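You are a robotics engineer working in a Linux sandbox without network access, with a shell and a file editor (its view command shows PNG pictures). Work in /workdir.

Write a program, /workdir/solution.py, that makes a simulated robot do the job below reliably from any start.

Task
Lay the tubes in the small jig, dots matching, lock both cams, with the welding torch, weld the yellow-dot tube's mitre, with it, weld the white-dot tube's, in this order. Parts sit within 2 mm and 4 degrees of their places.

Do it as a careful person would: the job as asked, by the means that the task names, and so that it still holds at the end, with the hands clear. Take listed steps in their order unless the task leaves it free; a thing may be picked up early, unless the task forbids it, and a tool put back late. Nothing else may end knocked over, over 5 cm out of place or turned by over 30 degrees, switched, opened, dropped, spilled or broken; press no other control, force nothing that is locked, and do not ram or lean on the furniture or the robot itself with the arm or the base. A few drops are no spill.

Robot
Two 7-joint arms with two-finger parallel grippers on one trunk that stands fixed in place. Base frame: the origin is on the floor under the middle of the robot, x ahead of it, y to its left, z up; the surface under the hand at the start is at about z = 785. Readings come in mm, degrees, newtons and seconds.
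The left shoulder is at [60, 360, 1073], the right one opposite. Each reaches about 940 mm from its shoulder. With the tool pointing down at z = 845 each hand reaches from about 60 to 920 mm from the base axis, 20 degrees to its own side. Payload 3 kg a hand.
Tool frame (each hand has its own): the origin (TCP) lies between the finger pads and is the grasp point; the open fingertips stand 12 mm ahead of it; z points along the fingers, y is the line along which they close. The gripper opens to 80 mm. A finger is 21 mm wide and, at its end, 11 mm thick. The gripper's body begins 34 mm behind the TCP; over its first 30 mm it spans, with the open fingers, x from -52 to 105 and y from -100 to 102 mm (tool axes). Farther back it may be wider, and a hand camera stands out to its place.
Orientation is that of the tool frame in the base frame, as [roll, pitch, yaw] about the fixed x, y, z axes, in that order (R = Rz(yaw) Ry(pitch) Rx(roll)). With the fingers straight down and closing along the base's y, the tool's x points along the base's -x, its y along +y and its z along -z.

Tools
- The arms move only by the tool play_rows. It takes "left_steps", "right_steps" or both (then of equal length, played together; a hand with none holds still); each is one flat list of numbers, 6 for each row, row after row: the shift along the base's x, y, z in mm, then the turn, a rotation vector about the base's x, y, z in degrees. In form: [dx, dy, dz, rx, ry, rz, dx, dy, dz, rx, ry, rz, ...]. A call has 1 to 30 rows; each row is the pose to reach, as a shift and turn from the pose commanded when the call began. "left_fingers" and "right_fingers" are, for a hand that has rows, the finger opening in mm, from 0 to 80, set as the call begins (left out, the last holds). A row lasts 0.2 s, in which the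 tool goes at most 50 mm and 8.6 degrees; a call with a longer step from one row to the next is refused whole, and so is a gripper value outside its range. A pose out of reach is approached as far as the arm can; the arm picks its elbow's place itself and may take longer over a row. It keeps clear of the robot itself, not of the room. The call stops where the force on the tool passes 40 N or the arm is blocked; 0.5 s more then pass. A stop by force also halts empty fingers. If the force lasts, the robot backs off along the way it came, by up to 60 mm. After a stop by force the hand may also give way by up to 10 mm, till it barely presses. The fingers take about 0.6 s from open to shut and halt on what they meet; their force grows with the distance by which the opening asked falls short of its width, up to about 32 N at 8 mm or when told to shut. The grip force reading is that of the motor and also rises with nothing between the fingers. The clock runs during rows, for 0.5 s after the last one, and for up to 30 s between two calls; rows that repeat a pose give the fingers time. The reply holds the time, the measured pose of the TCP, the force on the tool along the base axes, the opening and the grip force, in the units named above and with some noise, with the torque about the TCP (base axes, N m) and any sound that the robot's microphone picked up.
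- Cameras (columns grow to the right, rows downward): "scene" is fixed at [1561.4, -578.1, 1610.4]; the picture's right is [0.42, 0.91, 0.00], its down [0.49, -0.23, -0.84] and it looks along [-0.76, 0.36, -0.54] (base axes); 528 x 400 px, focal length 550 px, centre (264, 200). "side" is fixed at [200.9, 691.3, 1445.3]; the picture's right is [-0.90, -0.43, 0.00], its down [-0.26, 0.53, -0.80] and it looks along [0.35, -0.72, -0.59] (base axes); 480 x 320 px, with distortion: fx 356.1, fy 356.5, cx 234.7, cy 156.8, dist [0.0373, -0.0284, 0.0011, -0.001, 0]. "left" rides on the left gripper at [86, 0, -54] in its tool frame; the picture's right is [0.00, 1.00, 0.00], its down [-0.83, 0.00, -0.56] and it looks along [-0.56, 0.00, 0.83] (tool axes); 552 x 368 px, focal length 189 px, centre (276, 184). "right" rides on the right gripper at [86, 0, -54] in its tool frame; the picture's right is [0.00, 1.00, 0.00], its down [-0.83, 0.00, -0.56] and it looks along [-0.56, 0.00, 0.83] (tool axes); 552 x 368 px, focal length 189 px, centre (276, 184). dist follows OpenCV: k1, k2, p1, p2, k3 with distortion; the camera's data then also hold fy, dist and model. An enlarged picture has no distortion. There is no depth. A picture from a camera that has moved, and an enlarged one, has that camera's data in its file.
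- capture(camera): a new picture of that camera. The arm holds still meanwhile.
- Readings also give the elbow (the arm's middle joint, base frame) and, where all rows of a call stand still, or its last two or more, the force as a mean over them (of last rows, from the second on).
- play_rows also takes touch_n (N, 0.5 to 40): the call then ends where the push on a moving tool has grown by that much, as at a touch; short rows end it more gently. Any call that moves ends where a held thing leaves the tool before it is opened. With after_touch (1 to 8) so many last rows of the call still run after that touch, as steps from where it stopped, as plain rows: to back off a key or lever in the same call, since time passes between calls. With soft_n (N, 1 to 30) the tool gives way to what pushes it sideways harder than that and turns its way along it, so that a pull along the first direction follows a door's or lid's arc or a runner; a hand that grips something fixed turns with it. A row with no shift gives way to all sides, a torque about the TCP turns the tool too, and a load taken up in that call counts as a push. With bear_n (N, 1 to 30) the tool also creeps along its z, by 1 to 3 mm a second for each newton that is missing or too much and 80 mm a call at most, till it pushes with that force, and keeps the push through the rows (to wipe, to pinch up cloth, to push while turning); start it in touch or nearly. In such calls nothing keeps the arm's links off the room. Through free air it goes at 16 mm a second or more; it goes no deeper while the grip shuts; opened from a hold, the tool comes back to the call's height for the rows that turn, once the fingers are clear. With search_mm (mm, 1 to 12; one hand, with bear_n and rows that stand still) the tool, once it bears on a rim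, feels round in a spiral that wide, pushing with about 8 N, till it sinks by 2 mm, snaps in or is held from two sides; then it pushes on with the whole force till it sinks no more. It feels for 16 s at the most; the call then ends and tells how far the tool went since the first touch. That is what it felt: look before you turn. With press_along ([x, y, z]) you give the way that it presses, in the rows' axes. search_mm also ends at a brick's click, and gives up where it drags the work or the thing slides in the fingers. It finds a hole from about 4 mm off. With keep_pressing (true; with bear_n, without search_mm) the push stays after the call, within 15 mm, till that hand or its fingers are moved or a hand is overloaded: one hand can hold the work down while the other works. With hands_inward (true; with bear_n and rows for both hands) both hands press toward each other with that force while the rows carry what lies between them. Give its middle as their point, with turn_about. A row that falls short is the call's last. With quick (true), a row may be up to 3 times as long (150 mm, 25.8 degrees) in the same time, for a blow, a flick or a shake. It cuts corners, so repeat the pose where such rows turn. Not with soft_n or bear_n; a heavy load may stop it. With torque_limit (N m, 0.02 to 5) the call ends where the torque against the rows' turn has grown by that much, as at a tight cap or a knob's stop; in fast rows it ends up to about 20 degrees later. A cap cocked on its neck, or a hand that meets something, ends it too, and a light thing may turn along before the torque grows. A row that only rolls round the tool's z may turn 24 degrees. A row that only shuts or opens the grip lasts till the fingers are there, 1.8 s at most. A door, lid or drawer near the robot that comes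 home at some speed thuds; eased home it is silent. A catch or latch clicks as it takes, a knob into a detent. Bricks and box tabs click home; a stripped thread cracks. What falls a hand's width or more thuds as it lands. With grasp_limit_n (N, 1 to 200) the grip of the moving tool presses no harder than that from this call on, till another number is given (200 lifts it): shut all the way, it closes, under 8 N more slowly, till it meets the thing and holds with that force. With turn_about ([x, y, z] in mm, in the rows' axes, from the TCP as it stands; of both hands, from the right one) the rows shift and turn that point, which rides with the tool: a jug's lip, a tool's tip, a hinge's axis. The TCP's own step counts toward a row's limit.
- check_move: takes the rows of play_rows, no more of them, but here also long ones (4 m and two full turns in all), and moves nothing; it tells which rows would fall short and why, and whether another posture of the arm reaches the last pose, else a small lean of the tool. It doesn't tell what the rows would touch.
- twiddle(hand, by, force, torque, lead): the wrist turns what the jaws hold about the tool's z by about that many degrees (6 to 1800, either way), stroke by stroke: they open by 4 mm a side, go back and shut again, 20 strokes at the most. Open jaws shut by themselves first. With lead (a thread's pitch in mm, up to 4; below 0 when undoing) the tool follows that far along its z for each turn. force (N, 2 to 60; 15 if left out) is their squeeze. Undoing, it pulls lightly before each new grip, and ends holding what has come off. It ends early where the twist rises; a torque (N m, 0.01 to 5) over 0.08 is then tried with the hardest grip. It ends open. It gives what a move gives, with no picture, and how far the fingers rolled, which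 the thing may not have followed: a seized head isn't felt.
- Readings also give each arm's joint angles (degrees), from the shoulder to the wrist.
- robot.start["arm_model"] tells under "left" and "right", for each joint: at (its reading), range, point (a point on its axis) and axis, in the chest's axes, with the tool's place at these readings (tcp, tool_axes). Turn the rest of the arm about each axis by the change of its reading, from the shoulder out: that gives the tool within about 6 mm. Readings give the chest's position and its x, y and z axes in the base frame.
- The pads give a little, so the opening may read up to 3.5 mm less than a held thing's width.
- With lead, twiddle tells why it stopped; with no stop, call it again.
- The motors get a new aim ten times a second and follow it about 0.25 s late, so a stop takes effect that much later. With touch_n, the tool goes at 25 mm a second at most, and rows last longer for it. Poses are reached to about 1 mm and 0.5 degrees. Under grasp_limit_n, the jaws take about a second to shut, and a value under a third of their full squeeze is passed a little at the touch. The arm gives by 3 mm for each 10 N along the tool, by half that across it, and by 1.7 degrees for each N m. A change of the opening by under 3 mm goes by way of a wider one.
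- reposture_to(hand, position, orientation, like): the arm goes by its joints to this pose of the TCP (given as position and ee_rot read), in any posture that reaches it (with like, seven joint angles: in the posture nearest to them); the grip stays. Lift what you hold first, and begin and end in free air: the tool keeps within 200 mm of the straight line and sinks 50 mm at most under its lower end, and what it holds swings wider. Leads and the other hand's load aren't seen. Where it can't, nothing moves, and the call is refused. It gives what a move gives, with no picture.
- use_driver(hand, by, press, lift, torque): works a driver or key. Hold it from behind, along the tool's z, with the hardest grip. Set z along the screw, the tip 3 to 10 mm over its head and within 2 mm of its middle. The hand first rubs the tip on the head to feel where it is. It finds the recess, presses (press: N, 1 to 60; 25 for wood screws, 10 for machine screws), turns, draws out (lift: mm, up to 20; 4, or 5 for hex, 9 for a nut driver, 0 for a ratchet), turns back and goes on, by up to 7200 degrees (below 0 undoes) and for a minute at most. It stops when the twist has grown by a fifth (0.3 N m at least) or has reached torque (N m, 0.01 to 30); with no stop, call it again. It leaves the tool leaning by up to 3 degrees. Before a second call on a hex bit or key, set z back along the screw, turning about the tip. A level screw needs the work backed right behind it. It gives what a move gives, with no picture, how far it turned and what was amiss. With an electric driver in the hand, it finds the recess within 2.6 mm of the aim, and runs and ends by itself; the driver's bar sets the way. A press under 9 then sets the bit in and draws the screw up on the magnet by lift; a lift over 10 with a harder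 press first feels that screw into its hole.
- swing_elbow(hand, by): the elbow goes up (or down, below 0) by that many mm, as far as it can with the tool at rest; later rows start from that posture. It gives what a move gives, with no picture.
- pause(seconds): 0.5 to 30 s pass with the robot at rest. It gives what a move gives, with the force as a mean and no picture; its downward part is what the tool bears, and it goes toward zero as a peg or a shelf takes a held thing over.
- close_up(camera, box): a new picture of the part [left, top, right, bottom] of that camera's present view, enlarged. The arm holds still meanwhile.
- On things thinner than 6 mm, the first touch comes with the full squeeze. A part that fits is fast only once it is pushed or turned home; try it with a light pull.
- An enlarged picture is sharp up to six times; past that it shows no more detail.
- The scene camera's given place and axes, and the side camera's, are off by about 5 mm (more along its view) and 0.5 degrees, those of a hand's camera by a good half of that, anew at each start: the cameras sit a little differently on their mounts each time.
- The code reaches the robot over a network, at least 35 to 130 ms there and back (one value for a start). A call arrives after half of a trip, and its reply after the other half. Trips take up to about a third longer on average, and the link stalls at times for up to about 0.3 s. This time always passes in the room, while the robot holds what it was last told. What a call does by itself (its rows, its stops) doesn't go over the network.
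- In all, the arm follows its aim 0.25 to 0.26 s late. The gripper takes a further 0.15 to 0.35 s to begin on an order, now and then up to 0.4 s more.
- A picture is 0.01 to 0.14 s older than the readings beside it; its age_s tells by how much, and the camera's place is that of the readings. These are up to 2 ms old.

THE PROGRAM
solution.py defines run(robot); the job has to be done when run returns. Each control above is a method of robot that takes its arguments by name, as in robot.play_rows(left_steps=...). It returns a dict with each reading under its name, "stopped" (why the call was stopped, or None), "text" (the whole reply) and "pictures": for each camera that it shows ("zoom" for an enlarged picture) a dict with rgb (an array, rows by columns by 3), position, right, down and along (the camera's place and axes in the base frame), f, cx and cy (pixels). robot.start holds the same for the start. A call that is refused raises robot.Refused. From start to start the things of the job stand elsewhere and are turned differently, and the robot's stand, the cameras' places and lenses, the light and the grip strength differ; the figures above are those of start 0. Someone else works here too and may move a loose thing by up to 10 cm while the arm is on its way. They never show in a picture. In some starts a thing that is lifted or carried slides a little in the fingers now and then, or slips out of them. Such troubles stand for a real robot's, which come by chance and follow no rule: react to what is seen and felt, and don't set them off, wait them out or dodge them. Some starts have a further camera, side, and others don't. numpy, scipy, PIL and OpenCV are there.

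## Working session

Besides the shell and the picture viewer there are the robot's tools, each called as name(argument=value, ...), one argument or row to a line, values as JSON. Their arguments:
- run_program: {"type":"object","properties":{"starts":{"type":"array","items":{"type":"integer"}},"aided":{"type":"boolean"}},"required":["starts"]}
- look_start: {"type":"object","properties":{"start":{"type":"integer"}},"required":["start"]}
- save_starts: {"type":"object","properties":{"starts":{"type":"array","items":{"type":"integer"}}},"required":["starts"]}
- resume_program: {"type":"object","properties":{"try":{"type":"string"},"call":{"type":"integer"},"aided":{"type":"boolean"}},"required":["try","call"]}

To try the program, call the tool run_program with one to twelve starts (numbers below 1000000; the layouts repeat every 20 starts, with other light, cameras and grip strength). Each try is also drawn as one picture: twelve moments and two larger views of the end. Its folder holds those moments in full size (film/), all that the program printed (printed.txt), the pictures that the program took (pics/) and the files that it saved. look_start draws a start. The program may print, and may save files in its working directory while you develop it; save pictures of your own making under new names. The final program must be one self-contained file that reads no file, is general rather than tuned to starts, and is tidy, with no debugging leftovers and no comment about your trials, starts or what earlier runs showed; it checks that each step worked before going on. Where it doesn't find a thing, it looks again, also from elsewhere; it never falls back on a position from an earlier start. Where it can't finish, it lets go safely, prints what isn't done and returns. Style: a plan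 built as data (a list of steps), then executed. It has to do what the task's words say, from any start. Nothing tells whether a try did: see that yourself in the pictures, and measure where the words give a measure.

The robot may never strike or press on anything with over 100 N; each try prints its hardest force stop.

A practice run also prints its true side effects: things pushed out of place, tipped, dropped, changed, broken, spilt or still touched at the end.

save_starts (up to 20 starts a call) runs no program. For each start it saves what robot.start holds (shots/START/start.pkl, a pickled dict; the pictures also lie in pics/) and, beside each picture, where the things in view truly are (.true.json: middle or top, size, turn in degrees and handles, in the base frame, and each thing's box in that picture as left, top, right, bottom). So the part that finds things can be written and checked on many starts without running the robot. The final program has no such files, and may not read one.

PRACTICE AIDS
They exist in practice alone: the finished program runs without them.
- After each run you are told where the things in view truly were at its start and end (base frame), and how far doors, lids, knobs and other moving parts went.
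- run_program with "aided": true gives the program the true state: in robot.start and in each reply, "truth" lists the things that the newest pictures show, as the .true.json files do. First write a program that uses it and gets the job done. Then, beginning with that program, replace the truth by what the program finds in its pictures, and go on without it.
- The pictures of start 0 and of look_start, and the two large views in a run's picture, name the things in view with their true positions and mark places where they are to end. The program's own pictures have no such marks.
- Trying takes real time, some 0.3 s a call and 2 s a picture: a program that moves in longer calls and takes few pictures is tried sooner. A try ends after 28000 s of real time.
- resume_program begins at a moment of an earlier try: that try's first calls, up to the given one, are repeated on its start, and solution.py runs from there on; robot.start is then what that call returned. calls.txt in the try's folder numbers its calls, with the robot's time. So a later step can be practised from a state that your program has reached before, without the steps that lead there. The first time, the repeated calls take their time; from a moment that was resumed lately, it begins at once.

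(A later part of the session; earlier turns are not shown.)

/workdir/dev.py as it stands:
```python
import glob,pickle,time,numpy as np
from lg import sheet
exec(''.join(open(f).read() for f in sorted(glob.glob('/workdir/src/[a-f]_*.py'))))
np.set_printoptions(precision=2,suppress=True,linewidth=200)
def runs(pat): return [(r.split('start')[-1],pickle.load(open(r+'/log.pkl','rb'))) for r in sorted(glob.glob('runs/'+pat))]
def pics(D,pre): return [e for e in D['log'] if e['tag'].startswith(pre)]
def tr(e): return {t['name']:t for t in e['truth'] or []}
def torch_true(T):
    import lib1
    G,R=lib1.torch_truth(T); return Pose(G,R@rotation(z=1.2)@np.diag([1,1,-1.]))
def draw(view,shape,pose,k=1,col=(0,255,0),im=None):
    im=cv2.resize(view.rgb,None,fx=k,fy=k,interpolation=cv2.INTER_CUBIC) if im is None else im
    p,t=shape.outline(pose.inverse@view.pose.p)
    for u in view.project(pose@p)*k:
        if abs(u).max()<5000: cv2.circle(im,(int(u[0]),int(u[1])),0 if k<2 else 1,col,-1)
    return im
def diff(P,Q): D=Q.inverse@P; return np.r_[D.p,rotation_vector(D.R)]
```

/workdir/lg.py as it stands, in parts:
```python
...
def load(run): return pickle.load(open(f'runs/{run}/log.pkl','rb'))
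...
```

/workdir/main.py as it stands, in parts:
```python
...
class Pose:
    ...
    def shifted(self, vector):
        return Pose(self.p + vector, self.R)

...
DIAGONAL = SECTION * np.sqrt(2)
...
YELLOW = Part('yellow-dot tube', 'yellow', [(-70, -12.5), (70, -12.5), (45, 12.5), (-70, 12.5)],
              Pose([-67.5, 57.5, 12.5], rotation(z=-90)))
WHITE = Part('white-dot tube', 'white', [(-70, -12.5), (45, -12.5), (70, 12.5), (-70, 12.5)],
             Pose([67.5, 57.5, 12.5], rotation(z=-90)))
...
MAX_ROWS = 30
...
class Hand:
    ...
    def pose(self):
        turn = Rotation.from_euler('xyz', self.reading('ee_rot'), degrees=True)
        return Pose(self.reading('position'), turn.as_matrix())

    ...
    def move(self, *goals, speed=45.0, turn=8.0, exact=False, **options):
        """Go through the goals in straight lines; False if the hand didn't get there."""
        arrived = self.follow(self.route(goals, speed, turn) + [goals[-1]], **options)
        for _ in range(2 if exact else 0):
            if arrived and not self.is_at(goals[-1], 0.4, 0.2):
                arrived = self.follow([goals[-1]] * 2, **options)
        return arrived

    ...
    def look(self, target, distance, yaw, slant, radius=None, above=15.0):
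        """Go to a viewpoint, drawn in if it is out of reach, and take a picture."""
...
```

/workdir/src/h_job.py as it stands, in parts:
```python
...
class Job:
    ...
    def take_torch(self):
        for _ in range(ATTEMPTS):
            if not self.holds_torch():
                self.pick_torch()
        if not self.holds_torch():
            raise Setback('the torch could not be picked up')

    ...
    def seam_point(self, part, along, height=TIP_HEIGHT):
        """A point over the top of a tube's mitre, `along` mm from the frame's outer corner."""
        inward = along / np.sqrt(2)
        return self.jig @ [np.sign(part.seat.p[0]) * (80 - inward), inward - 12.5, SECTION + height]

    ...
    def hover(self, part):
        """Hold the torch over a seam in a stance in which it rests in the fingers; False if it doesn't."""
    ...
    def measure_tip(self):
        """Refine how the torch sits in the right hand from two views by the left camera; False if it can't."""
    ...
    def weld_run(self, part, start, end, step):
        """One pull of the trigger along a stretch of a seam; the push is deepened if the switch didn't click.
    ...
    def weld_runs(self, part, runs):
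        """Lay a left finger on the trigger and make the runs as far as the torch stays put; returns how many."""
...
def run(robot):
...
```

```bash
cd /workdir && wc -l src/*.py && cat src/h_job.py
```

```text
  116 src/a_core.py
  121 src/b_dots.py
   90 src/c_shapes.py
  141 src/d_parts.py
  120 src/e_torch.py
   55 src/f_jig.py
  197 src/g_arms.py
  693 src/h_job.py
 1533 total


# ---------------------------------------------------------------- the job

ATTEMPTS = 5
HANDLINGS = 30
PART_OPENING = 35.0
CARRY_HEIGHT = 52.0
FINGERTIP = 12.0
# The part of the table beside the jig where the parts lie, in the jig's frame.
FREE_X, FREE_Y = (-175.0, 115.0), (215.0, 620.0)
TORCH_GRIP = Pose([13.0, 0.0, 1.5], rotation(z=180))
TWIST_PIVOT = np.array([-10.5, 0.0, -1.5])
# Stages of lifting the torch: its rise, its share of the swing toward the jig, its pitch and its roll.
# Rolling it early sheds a cable that loops over its neck, but turns it more in the fingers.
PLAIN_LIFT = [(50, 0, 4, 0), (130, 0, 8, 0), (200, 0, 14, 40), (250, 0.2, 22, 80), (330, 1, 44, 90)]
SHEDDING_LIFT = [(35, 0, 0, 0), (170, 0, 0, 70), (240, 0.3, 14, 90), (330, 1, 44, 90)]
# A stance is the heading, pitch and lean of the hand that holds the torch.
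PLAIN_STANCE = np.array([12.0, 44.0, 2.0])
STANCE_LIMITS = ([-14, 40, -7], [17, 74, 14])
# The cable's torque about the fingers' closing line: where the torch doesn't creep, and per degree of stance.
NEUTRAL_TORQUE = -0.045
TORQUE_SLOPES = np.array([-0.0065, -0.0035, 0.011])
TRIGGER_OPENING = 70.0
# Where a left finger waits, 3 mm off the trigger, in the torch's frame; it pushes along the tool's -y.
TRIGGER_SPOT = Pose([-14.0, 30.0, 2.0], rotation(z=-10) @ DOWN)
FINGER_IN_TOOL = Pose([-8.0, 32.0, 0.0])
TRIGGER_READY, TRIGGER_PRESSED = 4.2, 10.0
STAND_OFF = Pose([0.0, 0.0, -260.0])
TIP_HEIGHT = 1.5
# A run is a start and an end along a seam and the step per row. The arc must not burn between calls, so the rows
# of one call set the pace of the first run; a quick second one fills in where the arm hurried.
WELD_STEP = (DIAGONAL - 2.0) / (MAX_ROWS - 2)
FIRST_RUN = (1.0, DIAGONAL - 1.0, WELD_STEP)
FILLING_RUN = (6.5, DIAGONAL - 6.5, 2.0)


def torch_turn(heading, pitch, roll, lean=0.0):
    """Orientation of the torch: tail to `heading`, raised by `pitch`, trigger rolled under, tail leant right."""
    return rotation(z=heading) @ rotation(y=-pitch) @ rotation(x=180 + roll) @ rotation(y=lean)


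class Job:
    def __init__(self, robot):
        self.rig = Rig(robot)
        self.left, self.right = self.rig.left, self.rig.right
        self.jig = None
        self.cable_on_jig = False
        self.places = {}
        self.seated = set()
        self.last_touched = []
        self.handlings_left = HANDLINGS
        self.torch_home = None
        self.torch_in_hand = None
        self.screw_in_hand = None
        self.trigger_depth = TRIGGER_PRESSED

    # ------------------------------------------------------------ finding the jig

    def park(self, hand):
        hand.travel(Pose([540.0, 440.0 * hand.sign, CLEAR_Z + 150], DOWN))

    def find_jig(self):
        self.park(self.left)
        for x, y, yaw in [(560, -120, 20), (640, 40, 50), (450, -40, 0), (600, -320, -20)]:
            view = self.right.look(np.array([x, y, TABLE_Z]), 400, yaw, 12, radius=280)
            self.jig = search_jig(view, (x, y), 300, 300)
            if self.jig is not None:
                break
        else:
            raise Setback('the jig was not found')
        views = self.calibrate(self.right, [(210, 0, 35), (200, -50, 20), (190, 110, 20)])
        self.cable_on_jig = np.mean([cable_across(view, self.jig) for view in views]) > 0.5

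    def calibrate(self, hand, viewpoints):
        """Measure the hand's camera and the jig together, with more pictures while they disagree."""
        middle, pictures = self.jig @ [0, 45, 0], []
        for extra_turn in (0, 25, -25):
            for distance, yaw, slant in viewpoints:
                pictures.append(hand.look(middle, distance, hand.azimuth(middle) + yaw + extra_turn, slant).picture)
            result = calibrate(pictures, self.jig)
            if result is not None:
                hand.mount, self.jig = result
                return [View(picture, hand.mount) for picture in pictures]
        raise Setback("the jig's dots could not be measured")

    def clear_jig(self):
        """Get the right arm out of the way, and with it the torch's cable if that lies on the jig."""
        if self.cable_on_jig:
            self.take_torch()
        else:
            self.park(self.right)

    def measure_jig(self):
        self.calibrate(self.left, [(200, 60, 22), (220, 0, 45), (190, -55, 25), (190, -125, 20)])

    # ------------------------------------------------------------ finding the parts

    def other_parts(self, part):
        known = {**self.places, **{other: self.jig @ other.seat for other in self.seated}}
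        return [pose for other, pose in known.items() if other is not part]

    def survey(self, part, middle, turn):
        """Look at a place from three sides and note the loose parts there; returns the pose of one, or None."""
        def possible(pose):
            x, y, _ = self.jig.inverse @ pose.p
            clear = all(axis_gap(pose, other) > SECTION - 5 for other in self.other_parts(part))
            return clear and x < 150 and y > -120 and pose.p[2] > TABLE_Z + 9

        self.left.untwist()
        views = [self.left.look(middle, 370, yaw + turn, slant, radius=240)
                 for yaw, slant in [(-160, 25), (-90, 30), (20, 22)]]
        found = {other: search_part(views, other, middle) for other in PARTS if other not in self.seated}
        self.places.update({other: pose for other, pose in found.items() if pose})
        pose = self.places.pop(part, None)
        if pose and (self.jig.inverse @ pose.p)[1] > FREE_Y[0] + 10:
            return pose
        return search_fallen(views, part, middle, possible)

    def find_part(self, part):
        """Where a loose part lies: as seen earlier, or near where it was let go, on the table or on the jig."""
        pose = self.places.pop(part, None)
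        middles = [*self.last_touched, self.jig @ [-20, 390, 15], self.jig @ [0, 130, 15]]
        for turn, middle in product((0, 35, -20), middles):
            pose = pose or self.survey(part, middle, turn)
        if pose is None:
            raise Setback(f'the {part.name} was not found')
        self.last_touched = []
        return pose

    # ------------------------------------------------------------ putting a fallen or hemmed-in part right

    def room(self, part, pose):
        """How far a part's axis is from the other parts and from the rim of the free table."""
        x, y, _ = (self.jig.inverse @ pose @ AXIS).T
        rims = [x.min() - FREE_X[0], FREE_X[1] - x.max(), y.min() - FREE_Y[0], FREE_Y[1] - y.max()]
        return min(rims + [axis_gap(pose, other) for other in self.other_parts(part)])

    def let_go(self, opening):
        self.left.set_fingers(opening)
        self.left.move(self.left.pose.raised(35), speed=15)
        self.last_touched = [self.left.pose.at_height(TABLE_Z + SECTION).p]

    def set_down(self, part, grip):
        """Put the held part on a free place of the table; returns its pose there, or None if it slipped."""
        def cost(spot):
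            tool = spot @ grip
            effort = 0.02 * norm(tool.p - hand.pose.p) + 40 * (hand.wrist_strain(tool) / 150) ** 4
            return effort - min(self.room(part, spot), 70) - min(hand.spare_reach(tool), 50)

        hand = self.left
        spot = min((self.jig @ Pose([x, y, SECTION / 2 - PLATE_THICKNESS])
                    for x, y in product(range(-70, 41, 10), range(260, 561, 10))), key=cost)
        down, height = spot @ grip, min(hand.pose.p[2] + 62, CLEAR_Z - 15)
        if hand.move(hand.pose.at_height(height), down.at_height(height), down.raised(25), speed=30):
            hand.feel_toward(down.raised(-3), 6)
        landed = hand.gap > SECTION - 3 and abs(hand.pose.p[2] - down.p[2]) < 5
        self.let_go(hand.gap + 10 if hand.gap > SECTION else PART_OPENING)
        return spot if landed else None

    def bear_along(self, touch, shift):
        """Set the shut fingertips on a part and draw them along while they bear down on it."""
        hand = self.left
        hand.move(touch.raised(30))
        hand.set_fingers(0)
        if hand.move(touch.raised(6), exact=True, touch_n=6) and hand.feel_toward(touch.raised(-4), 3, step=1.5) > 1.5:
            hand.follow([hand.pose.shifted(share * shift) for share in np.linspace(-0.1, 1, 22).clip(0)], bear_n=6)
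        hand.move(hand.pose.shifted(6 * unit(shift)).raised(40))

    def drag_clear(self, part, pose, touch):
        """Draw a part that can't be gripped toward where it has most room."""
        shift = max((rotation(z=angle) @ [30, 0, 0] for angle in range(0, 360, 30)),
                    key=lambda shift: self.room(part, pose.shifted(shift)))
        self.bear_along(touch, shift)
        self.last_touched = [pose.p + shift]

    def rearrange(self, part, pose):
        """Take a part to a free place and, if its dot isn't up, tip it over one edge so that the dot rises."""
        hand, lying = self.left, frame_along(pose.p, pose.R[:, 0])
        if lying.R[:, 1] @ pose.R[:, 2] > 0:
            lying = lying @ Pose(R=rotation(z=180))
        _, dot_aside, dot_up = lying.R.T @ pose.R[:, 2]
        width = SECTION * (abs(dot_aside) + abs(dot_up))
        side = min((0, 180), key=lambda side: max(hand.wrist_strain(Pose(pose.p, rotation(z=yaw + side) @ DOWN))
                                                  for yaw in (lying.yaw, self.jig.yaw)))
        upright = rotation(z=lying.yaw + side) @ DOWN
        hand.untwist()
        for along in (0, 30, -30):
            hold = Pose(lying @ [along, 0, 0], upright).raised(FINGERTIP - 1)
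            hand.travel(hold.raised(40), fingers=width + 11)
            if hand.feel_toward(hold, 8, step=5) < 5:
                hand.set_fingers(0)
                if SECTION - 3 < hand.gap < DIAGONAL + 2:
                    break
                hand.set_fingers(width + 11)
        else:
            hand.move(hand.pose.raised(40))
            return self.drag_clear(part, pose, Pose(pose.p, upright).raised(width / 2 + FINGERTIP))
        spot = self.set_down(part, lying.inverse @ hand.pose)
        if spot and dot_up < 0.3 and width < SECTION + 6:
            edge = spot @ Pose([0, SECTION / 2, SECTION / 2], rotation(x=-16))
            self.bear_along(edge @ Pose([0, 2, FINGERTIP], rotation(z=side) @ DOWN), 30 * spot.R[:, 1])

    # ------------------------------------------------------------ laying the parts

    def choose_grip(self, part, pose):
        """Tool pose in the part's frame; it leans toward the shoulder where the seat is far off."""
        def grip(side, lean):
            along = 0.0 if part is BAR else -8.0 - lean
            return Pose([along, 0.0, 11.5], rotation(y=-lean) @ rotation(z=side) @ DOWN)

        seat = self.jig @ part.seat
        side = min((0, 180) if part is BAR else (0,),
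                   key=lambda side: max(self.left.wrist_strain(place @ grip(side, 0)) for place in (pose, seat)))
        lean = next((lean for lean in range(0, 15, 2) if self.left.spare_reach(seat @ grip(side, lean)) > 20), 15)
        return grip(side, lean)

    def pick_part(self, part, pose):
        """Take hold of a part after a last look at it; returns the grip, or None if it isn't held."""
        hand, grip = self.left, self.choose_grip(part, pose)
        hand.untwist()
        above = (pose @ grip).raised(32)
        if not hand.travel(above, fingers=PART_OPENING):
            if not (hand.straighten(above.raised(120)) and hand.move(above)):
                return None
        pose = sight_part(hand.picture(), part, pose)
        if pose is None:
            return None
        if not hand.move((pose @ grip).raised(20), exact=True, touch_n=8):
            return None
        if hand.feel_toward(pose @ grip, 8, step=5) > 3:
            return None
        hand.set_fingers(0)
        if abs(hand.gap - SECTION) > 3:
            hand.set_fingers(PART_OPENING)
            return None
        return pose.inverse @ hand.pose

    def holds_part(self):
        return abs(self.left.gap - SECTION) < 3

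    def look_at_grip(self, part, grip):
        """The grip as the camera sees it now."""
        view = self.left.picture()
        pose = self.left.pose @ grip.inverse
        pose, _ = fit([Edges(view, 4.0)], part.shape, pose, (4, 0, 2, 0, 3, 0), grip.p)
        pose, quality = fit([Edges(view, 1.2)], part.shape, pose, (1, 0.3, 0.7, 0.3, 1, 0.2), grip.p)
        return pose.inverse @ self.left.pose

    def seat_part(self, part, grip):
        """Carry the held part to its slot and lower it in; False if it didn't go down."""
        hand, seat = self.left, self.jig @ part.seat
        back = self.jig.R[:, 1]
        lead, slack = (2.5, 2.5) if part is BAR else (5.0, 1.5)
        over = (seat @ grip).shifted(lead * back).raised(CARRY_HEIGHT)
        hand.move(hand.pose.at_height(over.p[2]), over, speed=35)
        for aside, shift in [(0.0, 0.0), (-1.5, 0.5), (1.5, 0.5), (0.0, -1.2), (0.0, 1.5)]:
            if not self.holds_part():
                return False
            grip = self.look_at_grip(part, grip)
            down = (seat @ grip).shifted(self.jig.R @ [aside, slack + shift, 0])
            near = down.shifted((lead - slack) * back)
            if hand.move(near.raised(35), near.raised(20), down.raised(20), speed=10, exact=True, touch_n=10):
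                if hand.feel_toward(down.raised(-2), 10) < 4:
                    if part is BAR:
                        hand.feel_toward(hand.pose.shifted(-(slack + shift + 1.5) * back).raised(1), 7, step=1.5)
                    return True
            hand.move(over, speed=15)
        return False

    def is_seated(self, part, view):
        seat = self.jig @ part.seat
        pose = sight_part(view, part, seat)
        if pose is None:
            return False
        x, y, _ = self.jig.inverse @ pose.p - part.seat.p
        return abs(x) < 2.0 and -2.0 < y < (2.5 if part is BAR else 4.5) and seat.gap_to(pose)[1] < 3

    def lay_from(self, part, pose):
        """Take a part that lies dot up to its slot; False if it isn't there afterwards."""
        grip = self.pick_part(part, pose)
        if grip is None:
            self.last_touched = [pose.p]
            return False
        if not self.seat_part(part, grip) and self.holds_part():
            self.set_down(part, grip)
            self.restore_parts()
            return False
        self.let_go(PART_OPENING)
        return self.is_seated(part, self.left.picture())

    def lay(self, part):
        tried = None
        while self.handlings_left > 0:
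            self.handlings_left -= 1
            pose = self.find_part(part)
            if pose.R[2, 2] < 0.98 or (tried and norm(pose.p - tried.p) < 4):
                self.rearrange(part, pose)
                tried = None
            elif self.lay_from(part, pose):
                self.seated.add(part)
                self.last_touched = []
< truncated lines 312-399 >
...         hand.move(*self.lifting_path(pose), speed=22, turn=6)
        if not self.holds_torch():
            hand.set_fingers(60)

    def lifting_path(self, rest):
        """Tool poses that take the torch from where it rests to the plain stance."""
        place, swing = (rest @ TORCH_GRIP).p, wrap(self.jig.yaw + PLAIN_STANCE[0] - rest.yaw)
        return [Pose(place + [0, 0, rise], torch_turn(rest.yaw + share * swing, pitch, roll) @ TORCH_GRIP.R)
                for rise, share, pitch, roll in (SHEDDING_LIFT if self.cable_on_jig else PLAIN_LIFT)]

    def track_torch(self):
        """Follow the torch in the fingers by the screw on its handle; False if it has to be measured anew."""
        pivot = Pose(TWIST_PIVOT)
        view = View(self.right.picture().picture, self.right.mount, pivot.inverse @ CAMERA_IN_TOOL)
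        before, seen = self.screw_in_hand, find_screw(view)
        self.screw_in_hand = seen
        if seen is None:
            return False
        if before is not None:
            eye, ray = view.pose.p, unit(seen - view.pose.p)
            swung = eye - ray * (ray @ eye + np.sqrt(max((ray @ eye) ** 2 - eye @ eye + before @ before, 0)))
            if abs(swung[1] - before[1]) < 1.2 and norm(swung - seen) < 1.3:
                # A twist that carries the screw along the line of sight is told poorly from a slide.
                trust = [1.0, min(3 * abs(ray @ unit(before)), 1.0), 1.0]
                swing = Pose(R=Rotation.from_rotvec(np.cross(unit(before), unit(swung)) * trust).as_matrix())
                self.torch_in_hand, self.screw_in_hand = pivot @ swing @ pivot.inverse @ self.torch_in_hand, swung
                return True
        square = pivot.inverse @ TORCH_GRIP.inverse
        along, _, aside = square @ SCREW
        slide = np.sqrt(max(seen[0] ** 2 + seen[2] ** 2 - aside ** 2, 0)) - along
        twist = bearing([along + slide, aside]) - bearing(seen[[0, 2]])
        self.torch_in_hand = (pivot @ Pose(R=rotation(y=twist)) @ Pose(R=rotation(z=bearing([along, seen[1]])))
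                              @ square.shifted([slide, 0, 0]))
        return False

    def take_torch(self):
        for _ in range(ATTEMPTS):
            if not self.holds_torch():
                self.pick_torch()
        if not self.holds_torch():
            raise Setback('the torch could not be picked up')

    @property
    def twist(self):
        """Degrees by which the torch has turned in the fingers, its nozzle toward the right hand's camera."""
        return bearing([-self.torch_in_hand.R[0, 0], self.torch_in_hand.R[2, 0]])

    @property
    def tip(self):
        return self.right.pose @ self.torch_in_hand @ WIRE_TIP

    def torch_stayed(self, limit):
        """Whether the tip has moved less than `limit` with the torch's turning in the fingers since the last look."""
        before = self.torch_in_hand @ WIRE_TIP
        return self.track_torch() and self.holds_torch() and norm(self.torch_in_hand @ WIRE_TIP - before) < limit

    def tool_for(self, tip, turn):
        """The pose of the tool, turned as given, that puts the wire's tip at a point."""
        return Pose(tip, turn) @ Pose(-(self.torch_in_hand @ WIRE_TIP))

    def put_torch_back(self):
        if not self.holds_torch():
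            return
        hand = self.right
        self.park(self.left)
        hand.move(*self.lifting_path(self.torch_home.raised(25))[::-1], speed=22, turn=6)
        hand.feel_toward((self.torch_home @ TORCH_GRIP).raised(-2), 15, step=5)
        hand.set_fingers(60)
        self.torch_in_hand = None
        hand.move(hand.pose.raised(100), speed=25)

    def torch_is_home(self):
        pose, home = self.find_torch(), self.torch_home
        return pose is not None and norm(pose.p - home.p) < 30 and abs(wrap(pose.yaw - home.yaw)) < 20

    def return_torch(self):
        self.put_torch_back()
        if not self.torch_is_home():
            self.take_torch()
            self.put_torch_back()
            if not self.torch_is_home():
                raise Setback('the torch does not lie where it was found')

    def withdraw(self):
        self.park(self.left)
        self.park(self.right)

    def free_left_hand(self):
        """After a setback: leave the torch, or lower and release what the left hand holds."""
        hand = self.left
        if hand.pose.R[2, 2] > -0.4:
            self.back_away()
        elif hand.gap > 10 and hand.reading('grip_force') > 10:
            hand.feel_toward(hand.pose.at_height(TABLE_Z + FINGERTIP), 6, step=5)
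            self.let_go(hand.gap + 10)

    # ------------------------------------------------------------ welding

    def seam_point(self, part, along, height=TIP_HEIGHT):
        """A point over the top of a tube's mitre, `along` mm from the frame's outer corner."""
        inward = along / np.sqrt(2)
        return self.jig @ [np.sign(part.seat.p[0]) * (80 - inward), inward - 12.5, SECTION + height]

    def stance_turn(self, stance):
        heading, pitch, lean = stance
        return torch_turn(self.jig.yaw + heading, pitch, 90, lean) @ TORCH_GRIP.R

    def better_stance(self, part, stance, strain):
        """A stance that relieves the strain of the cable felt in another one, with the whole seam within reach."""
        def faults(other):
            tools = [self.tool_for(self.seam_point(part, along), self.stance_turn(other)) for along in (-5, DIAGONAL)]
            right = min(self.right.spare_reach(tool) for tool in tools)
            left = min(self.left.spare_reach(tool @ self.torch_in_hand @ TRIGGER_SPOT @ FINGER_IN_TOOL.inverse)
                       for tool in tools)
            return np.r_[(other - PLAIN_STANCE) / [10, 12, 10], (strain + TORQUE_SLOPES @ (other - stance)) / 0.008,
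                         max(60 - right, 0) / 8, max(25 - left, 0) / 3]

        return least_squares(faults, stance, bounds=STANCE_LIMITS).x

    def face_torch(self, goal, opening):
        """Bring the left hand level with the torch, then straight toward it until 50 mm short of a pose."""
        hand, far = self.left, goal @ STAND_OFF
        hand.move(Pose(far.p, hand.pose.R), fingers=opening)
        return hand.reposture(far, [100, 80, -105]) and hand.move(goal @ Pose([0, 0, -50]), speed=35)

    def back_away(self):
        """Draw the level left hand straight back from the torch and turn its fingers down."""
        hand = self.left
        hand.move(hand.pose @ STAND_OFF, speed=30)
        hand.straighten(Pose(hand.pose.p, rotation(z=-60) @ DOWN))

    def square_torch(self):
        """Push the torch's tail back with the left fingertips, after the cable has turned it in the fingers."""
        goal = self.right.pose @ TORCH_GRIP.inverse @ Pose([56.0, 0.0, HANDLE_RADIUS + 8], DOWN)
        if self.face_torch(goal, 0):
            self.left.feel_toward(goal, 14, step=4)
        self.back_away()
        self.torch_in_hand, self.screw_in_hand = TORCH_GRIP.inverse, None
        self.track_torch()

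    def hover(self, part):
        """Hold the torch over a seam in a stance in which it rests in the fingers; False if it doesn't."""
        spot, stance, strain, askew = self.seam_point(part, DIAGONAL / 2, 40), PLAIN_STANCE, 0.0, False
        self.track_torch()
        for tries in range(ATTEMPTS + 3):
            stance = self.better_stance(part, stance, strain)
            if not self.right.move(self.tool_for(spot, self.stance_turn(stance)), speed=25, turn=5):
                return False
            if not self.holds_torch():
                return False
            self.right.raise_elbow()
            if askew:
                self.square_torch()
            self.track_torch()
            strain = np.clip(0.6 * (self.right.mean_torque()[1] - NEUTRAL_TORQUE), -0.05, 0.05)
            steady = self.torch_stayed(0.3 + 0.1 * tries)
            askew = self.screw_in_hand is None or self.twist > 8
            if askew:
                strain += 6 * TORQUE_SLOPES[2]
            elif steady and norm(self.tip - spot) < 6 and (abs(strain) < 0.015 or tries > 1):
                return True
        return False

    def measure_tip(self):
        """Refine how the torch sits in the right hand from two views by the left camera; False if it can't."""
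        hand = self.left
        middle = self.right.pose @ self.torch_in_hand @ (WIRE_TIP - 45 * NOZZLE_AXIS)
        hand.untwist()
        views = [hand.look(middle, 325, hand.azimuth(middle) + yaw, 52, radius=80, above=0).within(self.right.pose)
                 for yaw in (12, -48)]
        if not self.torch_stayed(1.5):
            return False
        measured = sight_nozzle(views, self.torch_in_hand, TORCH_GRIP.p)
        self.torch_in_hand = measured or self.torch_in_hand
        return measured is not None

    def trigger_pose(self, push, turn=None):
        """Left tool pose with the trigger pushed; the right fingers centre the handle exactly."""
        torch = self.torch_in_hand.shifted([0, -(self.torch_in_hand @ TORCH_GRIP.p)[1], 0])
        spot = self.right.pose @ torch @ TRIGGER_SPOT
        return Pose(spot.p, spot.R if turn is None else turn) @ FINGER_IN_TOOL.inverse @ Pose([0, -push, 0])

    def guide_torch(self, shifts, pushes, ready):
        """Shift both hands together, the left one from its ready pose, with the trigger pushed as listed."""
        left = [ready.shifted(shift) @ Pose([0, TRIGGER_READY - push, 0]) for push, shift in zip(pushes, shifts)]
        return self.rig.play({self.right: [self.right.pose.shifted(shift) for shift in shifts], self.left: left})

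    def line_up(self, part, along):
        """Bring the tip to a spot of the seam, arriving in the direction of travel as the joints stick a little."""
        spot = self.seam_point(part, along)
        run_up = self.seam_point(part, 6) - self.seam_point(part, 0)
        for tolerance in (0.0, 0.6, 0.7, 0.8, 1.0, 1.2, 1.5):
            if not self.torch_stayed(2.0):
                return False
            miss = spot - self.tip
            if norm(miss * [1, 1, 0.4]) < tolerance:
                return True
            way = np.linspace(np.zeros(3), miss - run_up, int(min(norm(miss) / 3, 20)) + 3)[1:]
            if not self.guide_torch([*way, *np.linspace(miss - run_up, miss, 7)[1:]],
                                    [2.0] * len(way) + [*np.linspace(2.0, TRIGGER_READY, 6)],
                                    self.trigger_pose(TRIGGER_READY, self.left.pose.R)):
                return False
        return False

    def weld_run(self, part, start, end, step):
        """One pull of the trigger along a stretch of a seam; the push is deepened if the switch didn't click.

        The finger stays where it lies on the trigger, since moving it across would turn the torch.
        """
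        spots = np.r_[np.linspace(start, end, round((end - start) / step) + 1), end]
        shifts = [self.seam_point(part, spot) - self.seam_point(part, start) for spot in spots]
        pushes = [self.trigger_depth + 2] + [self.trigger_depth] * (len(spots) - 2) + [0.0]
        self.guide_torch(shifts, pushes, self.left.pose)
        if 'click' not in self.rig.readings['text']:
            self.trigger_depth += 0.8

    def weld_runs(self, part, runs):
        """Lay a left finger on the trigger and make the runs as far as the torch stays put; returns how many."""
        near, made = self.tool_for(self.seam_point(part, runs[0][0], 12), self.right.pose.R), 0
        if self.right.move(near, speed=10, touch_n=5):
            rest = self.trigger_pose(0)
            if self.face_torch(rest, TRIGGER_OPENING) and self.left.feel_toward(rest, 5, step=5) < 5:
                while made < len(runs) and self.line_up(part, runs[made][0]):
                    self.weld_run(part, *runs[made])
                    made += 1
                self.left.move(self.left.pose @ Pose([0, 3, 0]))
            self.back_away()
        self.right.move(self.right.pose.raised(30), self.right.pose.shifted([0, -170, 50]), speed=20)
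        return made

    def bare_stretches(self, part):
        """The stretches of a seam that show no bead from either of two sides."""
        spots = np.arange(1.0, DIAGONAL - 1)
        seam = np.array([self.seam_point(part, spot, 0.5) for spot in spots])
        covered = np.zeros(len(spots), bool)
        for yaw, slant in [(-90, 36), (-60, 28)]:
            covered |= bead_shows(self.left.look(seam.mean(0), 220, yaw, slant, radius=30), seam)
            gaps = np.flatnonzero(np.diff(np.r_[True, covered, True])).reshape(-1, 2)
            stretches = [(spots[first] - 0.5, spots[past - 1] - 0.7) for first, past in gaps if past - first > 2]
            if not stretches:
                break
        self.left.move(self.left.pose.shifted([0, 150, 80]))
        return stretches

    def weld(self, part):
        runs, failures = [FIRST_RUN, FILLING_RUN], 0
        for _ in range(ATTEMPTS + 3):
            self.take_torch()
            made = self.hover(part) and self.measure_tip() and self.weld_runs(part, runs)
            if made:
                unfilled = [run for run in runs[made:] if run is FILLING_RUN]
                runs = [(*stretch, WELD_STEP) for stretch in self.bare_stretches(part)] or unfilled
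                if not runs:
                    return
            else:
                failures += 1
                if failures % 2 == 0:
                    self.put_torch_back()
        raise Setback(f"the {part.name}'s mitre could not be welded")


PLAN = [
    ('find the jig', Job.find_jig),
    ('clear the way to the jig', Job.clear_jig),
    ('measure the jig', Job.measure_jig),
    ('lay the red-dot bar', Job.lay, BAR),
    ('lay the yellow-dot tube', Job.lay, YELLOW),
    ('lay the white-dot tube', Job.lay, WHITE),
    ('put back any part that was knocked', Job.restore_parts),
    ('lock the yellow cam', Job.lock, YELLOW_CAM),
    ('lock the white cam', Job.lock, WHITE_CAM),
    ('check the parts', Job.check_parts),
    ('take the torch', Job.take_torch),
    ("weld the yellow-dot tube's mitre", Job.weld, YELLOW),
    ("weld the white-dot tube's mitre", Job.weld, WHITE),
    ('put the torch back', Job.return_torch),
    ('take the hands clear', Job.withdraw),
]
WIND_DOWN = [
    ('free the left hand', Job.free_left_hand),
    ('lay the torch down', Job.put_torch_back),
    ('take the hands clear', Job.withdraw),
]


def perform(job, title, action, *arguments):
    """Run one step; False if it failed."""
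    try:
        action(job, *arguments)
    except (Setback, job.rig.robot.Refused) as reason:
        print(f'Could not {title}: {reason}.')
        return False
    return True


def run(robot):
    job = Job(robot)
    for number, step in enumerate(PLAN):
        if not perform(job, *step):
            for closing_step in WIND_DOWN:
                perform(job, *closing_step)
            print('Not done: ' + '; '.join(title for title, *_ in PLAN[number:-1] or [step]) + '.')
            return
    print('The job is done.')
```

View /workdir/v/m.png

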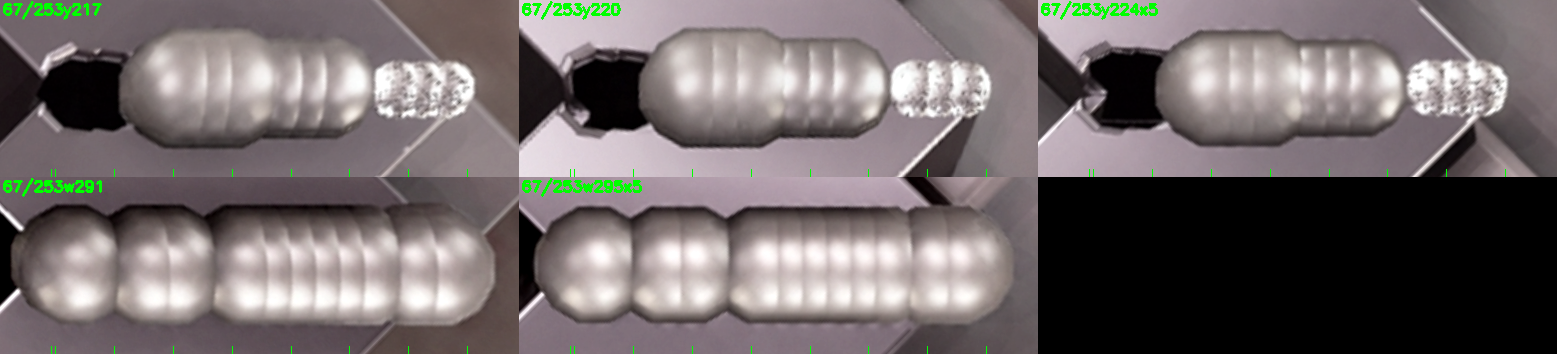

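```bash
cd /workdir && cat runs/067_start253/printed.txt | tail -20; cat t34.py; cat t35.py; ls runs/067_start253
```

```text
[ 6.5  9.5 11.8 13.7 15.4 16.9 18.4 19.7 20.9 22.1 23.2 24.3 25.4 26.4 27.3 28.3 29.2 30.1 30.9 31.8 32.6]
yellow 4 4
white 2 2
from dev import *
import sys,os
C=pickle.load(open('beads.pkl','rb')) if os.path.exists('beads.pkl') else {}
for r in sorted(glob.glob('runs/'+sys.argv[1])):
    if not os.path.exists(r+'/log.pkl'): continue
    D=pickle.load(open(r+'/log.pkl','rb'))
    for e in D['log']:
        if 'bare_str' in e['tag'] or 'extra' in e['tag']:
            x='x'+e['tag'].split(':')[-1] if 'extra' in e['tag'] else ''
            C['%s/%s%s%d%s'%(r[6:8],r.split('start')[1],e['tag'][5],e['n'],x)]={k:e[k] for k in('pic','mount','jig','tag')}
    del D
pickle.dump(C,open('beads.pkl','wb')); print(len(C))
from dev import *
import sys,re
C=pickle.load(open('beads.pkl','rb')); k=float(sys.argv[2]); ims=[]
for key,e in C.items():
    if not re.search(sys.argv[1],key): continue
    v=View(e['pic'],e['mount']); J=Pose(*e['jig']); sx=-1 if 'yellow' in e['tag'] else 1
    g=J@Pose([67.5*sx,0,25.5],rotation(z=90 if sx<0 else 180)@rotation(z=45))@plane_grid([0,0,0],7.5,22,k)
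    im=v.sample(v.rgb,g).astype(np.float32); lo,hi=np.percentile(im,[1,99.5]); im=np.clip((im-lo)/(hi-lo)*255,0,255).astype(np.uint8); h,w=im.shape[:2]
    for a in np.r_[np.arange(0,36,5),35.36]:
        x=int(w/2+(17.68-a)/k); cv2.line(im,(x,h-8),(x,h),(0,255,0),1)
    cv2.putText(im,key,(2,14),0,.5,(0,255,0),2); ims.append(im)
sheet(ims,int(1650/ims[0].shape[1]),1)
calls.txt
film
film.png
log.pkl
log.txt
pics
printed.txt
solution.py
```

```bash
cd /workdir && python3 -c "
import pickle
C=pickle.load(open('beads.pkl','rb')); print(' '.join(C.keys()))"; for r in 038 039 040 041 042 043 044; do f=$(ls -d runs/${r}_* | head -1); echo $f; grep -nE "WELD_STEP|FILL|WELD_" $f/solution.py | head -8; done
```

```text
41/121y241 41/121w289 41/123y217 41/123y220 41/123w268 41/123w271 41/123w331 41/124y372 41/124w503 41/126y323 41/126w362 41/126w365 41/126w416 41/129y312 41/129y315 41/129w387 41/130y201 41/130w271 41/144y458 41/144w563 41/144w566 41/150y306 41/150w360 44/160y201x40 44/160y204x22 44/160y207x15 44/160y210 44/160w266x40 44/160w269x22 44/160w272x15 44/160w275 45/161y288x40 45/161y291x22 45/161y294x15 45/161y297 45/161w353x40 45/161w356x22 45/161w359x15 45/161w362 45/163y263x40 45/163y266x22 45/163y269x15 45/163y272 45/163y275 45/163w336x40 45/163w339x22 45/163w342x15 45/163w345 45/163w348 45/169y254x40 45/169y257x22 45/169y260x15 45/169y263 45/169w338x40 45/169w341x22 45/169w344x15 45/169w347 45/169w350 45/169w416x40 45/169w419x22 45/169w422x15 45/169w425 45/169w428 45/170y211x40 45/170y214x22 45/170y217x15 45/170y220 45/170w284x40 45/170w287x22 45/170w290x15 45/170w293 46/166y189 46/166w265 46/172y200 46/172w264 46/173y266 46/173w322 46/181y203 46/181w274 46/184y335 46/184w453 46/189y209 46/189w324 47/182y203 47/182w267 47/185y212 47/185w290 47/187y288 47/187w344 47/191y199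 47/191w257 47/194y209 47/194w271 47/199y244 47/199w360 48/180y197 48/180w247 48/188y237 48/188w312 48/188w315 48/195y221 48/195w290 48/196y299 48/196w355 48/197y197 48/197y200 48/197y247 48/197w331 48/198y198 48/198w257 49/201y227 49/201w294 49/204y1052 49/204w1130 49/209y219 49/209w294 49/215y255 49/215w320 49/215w323 49/215w392 49/217y194 49/217w270 49/219y188 49/219w238 63/202y194 63/202w244 63/210y205 63/210w263 63/216y368 63/216y371 63/216y523 63/216y526 63/216y654 63/216y657 63/216y721 63/216y724 63/221y266 63/221w398 63/224y354 63/224w438 63/229y217 63/229w295 64/216y521 64/216y568 64/216w623 64/216w626 64/216w670 64/235y303 64/235y306 64/235y350 64/235w421 64/235w424 64/235w477 64/236y289 64/236w351 64/237y197 64/237w264 64/243y217 64/243w304 64/244y284 64/244y350 64/244w428 65/245y205 65/245w269 65/247y226 65/247w287 65/250y263 65/250w361 65/253y190 65/253w260 65/258y209 65/258w273 65/259y201 65/259y251 65/259w301 65/261y243 65/261w302 65/269y194 65/269w275 66/253y201 66/253y264 66/253y267 66/253y322 66/253y325 66/253y383 66/253y386 66/253y462 66/253y465 66/253w559 66/253w562 66/253w634 66/253w637 66/253w695 66/253w698 67/253y217 67/253y220 67/253y224x5 67/253w291 67/253w295x5
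runs/038_start101
835:WELD_STEP = (SEAM_END - SEAM_START) / (MAX_ROWS - 2)
1373:        spots = np.r_[np.linspace(start, end, round((end - start) / WELD_STEP) + 1), end]
runs/039_start103
835:WELD_STEP = (SEAM_END - SEAM_START) / (MAX_ROWS - 2)
1373:        spots = np.r_[np.linspace(start, end, round((end - start) / WELD_STEP) + 1), end]
runs/040_start41
835:WELD_STEP = (SEAM_END - SEAM_START) / (MAX_ROWS - 2)
1373:        spots = np.r_[np.linspace(start, end, round((end - start) / WELD_STEP) + 1), end]
runs/041_start121
855:WELD_STEP = (SEAM_END - SEAM_START) / (MAX_ROWS - 2)
1397:        spots = np.r_[np.linspace(start, end, round((end - start) / WELD_STEP) + 1), end]
runs/042_start120
855:WELD_STEP = (SEAM_END - SEAM_START) / (MAX_ROWS - 2)
1397:        spots = np.r_[np.linspace(start, end, round((end - start) / WELD_STEP) + 1), end]
runs/043_start140
857:WELD_STEP = (DIAGONAL - 2.0) / (MAX_ROWS - 2)
858:WELD_RUNS = [(1.0, DIAGONAL - 1.0, WELD_STEP), (6.5, DIAGONAL - 6.5, 2.0)]
1437:        runs, failures = WELD_RUNS, 0
1441:                runs = [(*stretch, WELD_STEP) for stretch in self.bare_stretches(part)]
runs/044_start160
857:WELD_STEP = (DIAGONAL - 2.0) / (MAX_ROWS - 2)
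858:WELD_RUNS = [(1.0, DIAGONAL - 1.0, WELD_STEP), (6.5, DIAGONAL - 6.5, 2.0)]
1437:        runs, failures = WELD_RUNS, 0
1441:                runs = [(*stretch, WELD_STEP) for stretch in self.bare_stretches(part)]
```

```bash
cd /workdir && python3 t35.py '^41' 0.11; grep -n "SEAM_END\|SEAM_START" runs/041_start121/solution.py | head -3; sed -n 1392,1408p runs/041_start121/solution.py
```

```text
853:SEAM_START, SEAM_END = 1.0, DIAGONAL - 1.0
855:WELD_STEP = (SEAM_END - SEAM_START) / (MAX_ROWS - 2)
1432:        stretches, failures = [(SEAM_START, SEAM_END)], 0
                return False
        return False

    def weld_run(self, part, start, end):
        """One pull of the trigger along a stretch of a seam; the push is deepened if the switch didn't click."""
        spots = np.r_[np.linspace(start, end, round((end - start) / WELD_STEP) + 1), end]
        pushes = [self.trigger_depth + 1] + [self.trigger_depth] * (len(spots) - 2) + [TRIGGER_READY]
        self.guide_torch([self.seam_point(part, spot) - self.seam_point(part, start) for spot in spots], pushes)
        if 'click' not in self.rig.readings['text']:
            self.trigger_depth += 0.8

    def weld_stretches(self, part, stretches):
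        """Lay a left finger on the trigger and weld stretches of a seam; False if no run was made."""
        near, runs = self.tool_for(self.seam_point(part, stretches[0][0], 12), self.right.pose.R), 0
        if self.right.move(near, speed=10, touch_n=5):
            rest = self.trigger_pose(0)
            if self.face_torch(rest, TRIGGER_OPENING) and self.left.feel_toward(rest, 5, step=5) < 3:
```

View /workdir/v/m.png

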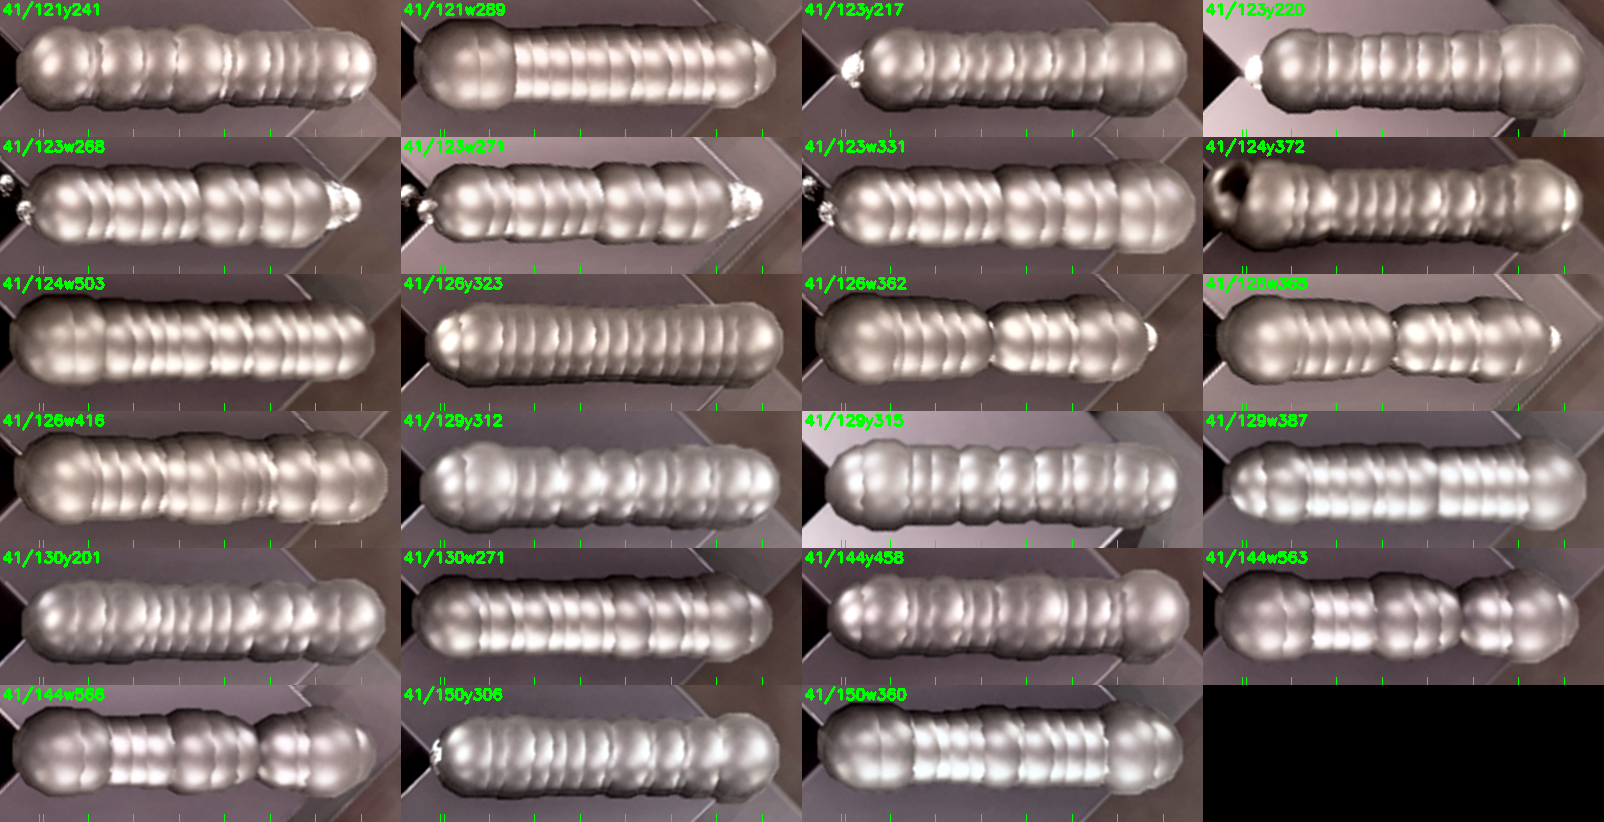

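```bash
cd /workdir && python3 - <<'E'
import re
p='src/h_job.py'; s=open(p).read()
s=s.replace('''# A run is a start and an end along a seam and the step per row. The arc must not burn between calls, so the rows
# of one call set the pace of the first run; a quick second one fills in where the arm hurried.
WELD_STEP = (DIAGONAL - 2.0) / (MAX_ROWS - 2)
FIRST_RUN = (1.0, DIAGONAL - 1.0, WELD_STEP)
FILLING_RUN = (6.5, DIAGONAL - 6.5, 2.0)
''','''# A run is a start and an end along a seam, the step per row, and the rows for which the arc rests at either end.
# The arc must not burn between calls, so the rows of one call set the pace of a full run. A quick second run fills
# in where the arm hurried; heat adds up, and any more would burn through.
FULL_PACE = ((DIAGONAL - 2.0) / (MAX_ROWS - 2), 1)
FIRST_RUN = (1.0, DIAGONAL - 1.0, *FULL_PACE)
FILLING_RUN = (2.5, DIAGONAL - 2.0, 3.0, 0)
''')
s=s.replace('def weld_run(self, part, start, end, step):','def weld_run(self, part, start, end, step, rests):')
s=s.replace('''        spots = np.r_[np.linspace(start, end, round((end - start) / step) + 1), end]
''','''        spots = [start] * rests + [*np.linspace(start, end, round((end - start) / step) + 1)[1:]] + [end] * rests
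''')
s=s.replace('runs = [(*stretch, WELD_STEP) for','runs = [(*stretch, *FULL_PACE) for')
open(p,'w').write(s)
E
cat > x16.py <<'E'
def dev(job):
    F=FILLING_RUN
    for part,sets in ((YELLOW,[[F]*3,[F]*2]),(WHITE,[[FIRST_RUN,F],[F],[F]])):
        _ST['stack'].append('weld:'+part.colour)
        for runs in sets:
            for _ in range(3):
                job.take_torch()
                made=job.hover(part) and job.measure_tip() and job.weld_runs(part,runs)
                print(part.colour,len(runs),made)
                runs=runs[int(made):]
                if not runs: break
            _ST['stack'].append('extra:%s:5'%part.colour); job.left.look(job.seam_point(part,DIAGONAL/2,0.5),200,-90,15,radius=30); _ST['stack'].pop()
            job.left.move(job.left.pose.shifted([0,150,80]))
        _ST['stack'].pop()
E
cat res.py | head -30; python3 res.py 065_start253 141 x16.py; grep -n "WELD_STEP" src/*.py hook.py
```

```text
#!/usr/bin/env python3
"""res.py RUN CALL extra.py : build solution.py that restores the job's state at that call and runs dev(job)"""
import sys,pickle,subprocess,numpy as np
run,call,extra=sys.argv[1],int(sys.argv[2]),sys.argv[3]
D=pickle.load(open(f'/workdir/runs/{run}/log.pkl','rb'))
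if 'states' in D:
    st=[s for n,s in D['states'] if n<=call][-1]
else:
    L=[e for e in D['log'] if e['n']<=call+2]
    st=dict(jig=L[-1]['jig'],torch_in_hand=L[-1]['held'],mounts={e['hand']:e['mount'] for e in L},torch_rest=(np.array([621.9,-248.5,803.5]),np.array([[.795,.606,0],[.606,-.795,0],[0,0,-1.]])))
open('/tmp/res_extra.py','w').write(f'''
_STATE=_pk.loads({pickle.dumps(st,0)!r})
def _resume(robot):
    job=Job(robot); robot.n={call}
    for k,v in _STATE.items():
        if k=='mounts':
            for h,m in v.items(): getattr(job,h).mount=m
        else: setattr(job,k,_thaw(v))
    dev(job)
_run=_resume
'''+open(extra).read())
subprocess.run(['/workdir/build.sh','/tmp/res_extra.py'])
```

resume_program(
  try="065_start253",
  call=141,
)

```text
start 253: the program ran to its end; ended at 710 s after 321 calls; force stops 0; side effects: none; picture: runs/068_start253/film.png
truly, at the start (base frame, mm): mitred bar middle [474.0, 243.0, 797.0], turned -85.0 degrees; yellow-dot tube middle [541.0, 296.0, 797.0], turned 5.0 degrees; white-dot tube middle [489.0, 378.0, 797.0], turned 31.0 degrees; welding torch middle [533.0, -293.0, 801.0], turned -1.0 degrees; near clamp handle middle [951.0, -231.0, 950.0], turned to -0.0 degrees (shut 0.0, open 60.0); near clamp arm middle [919.0, -231.0, 900.0], turned to 1.3 degrees (shut 0.0, open 85.0); angle bracket middle [737.0, 0.0, 804.0], turned -90.0 degrees; fillet base plate middle [720.0, 0.0, 787.0], turned -90.0 degrees; torch trigger middle [543.0, -273.0, 802.0], turned to -0.0 degrees (shut 0.0, open 8.0); torch cable middle [904.0, -282.0, 861.0]; yellow cam lever middle [510.0, 110.0, 811.0], turned to 90.0 degrees (shut 0.0, open 90.0); near frame rail middle [896.0, 42.0, 869.0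], turned -90.0 degrees; white cam lever middle [620.0, 110.0, 811.0], turned to 90.0 degrees (shut 0.0, open 90.0); channel offcut middle [760.0, 129.0, 810.0], turned -90.0 degrees; first ram pusher middle [902.0, -416.0, 877.0], slid to 21.7 (shut 0.0, open 25.0)
truly, at the end (base frame, mm): mitred bar middle [565.0, -38.0, 807.0], turned -90.0 degrees; yellow-dot tube middle [498.0, 20.0, 807.0], turned -90.0 degrees; white-dot tube middle [632.0, 20.0, 807.0], turned -90.0 degrees; welding torch middle [712.0, -188.0, 1046.0], turned 11.0 degrees; torch trigger middle [719.0, -188.0, 1067.0], turned to -0.0 degrees (shut 0.0, open 8.0); white cam lever middle [633.0, 122.0, 811.0], turned to 0.0 degrees (shut 0.0, open 90.0); channel offcut middle [760.0, 129.0, 810.0], turned -90.0 degrees; yellow cam lever middle [498.0, 122.0, 811.0], turned to 0.4 degrees (shut 0.0, open 90.0); angle bracket middle [737.0, 0.0, 804.0], turned -90.0 degrees; fillet base plate middle [720.0, 0.0, 787.0], turned -90.0 degrees; near clamp handle middle [951.0, -231.0, 950.0], turned to -0.0 degrees (shut 0.0, open 60.0); channel offcut middle [760.0, 206.0, 810.0], turned -92.0 degrees; torch cable middle [962.0, -321.0, 1000.0]; near clamp arm middle [919.0, -231.0, 900.0], turned to 1.3 degrees (shut 0.0, open 85.0); near frame rail middle [896.0, 42.0, 869.0], turned -90.0 degrees; first ram pusher middle [902.0, -416.0, 877.0], slid to 21.7 (shut 0.0, open 25.0)
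truly, parts that move: near clamp handle turns from 0 (shut) to 60 (open) degrees: -0 at the start, -0 to -0 on the way, -0 at the end; near clamp arm turns from 0 (shut) to 85 (open) degrees: 1.3 at the start, 1.3 to 1.3 on the way, 1.3 at the end; torch trigger turns from 0 (shut) to 8 (open) degrees: -0 at the start, -0 to 3 on the way, -0 at the end; yellow cam lever turns from 0 (shut) to 90 (open) degrees: 90 at the start, 0.4 to 90 on the way, 0.4 at the end; white cam lever turns from 0 (shut) to 90 (open) degrees: 90 at the start, 0 to 90 on the way, 0 at the end; first ram pusher slides from 0 (shut) to 25 (open) mm: 21.7 at the start, 21.7 to 21.7 on the way, 21.7 at the end
yellow 3 3
yellow 2 2
white 2 2
white 1 1
white 1 1
```

```bash
cd /workdir; python3 t34.py '068*'; python3 t35.py '^68' 0.085
```

```text
204
```

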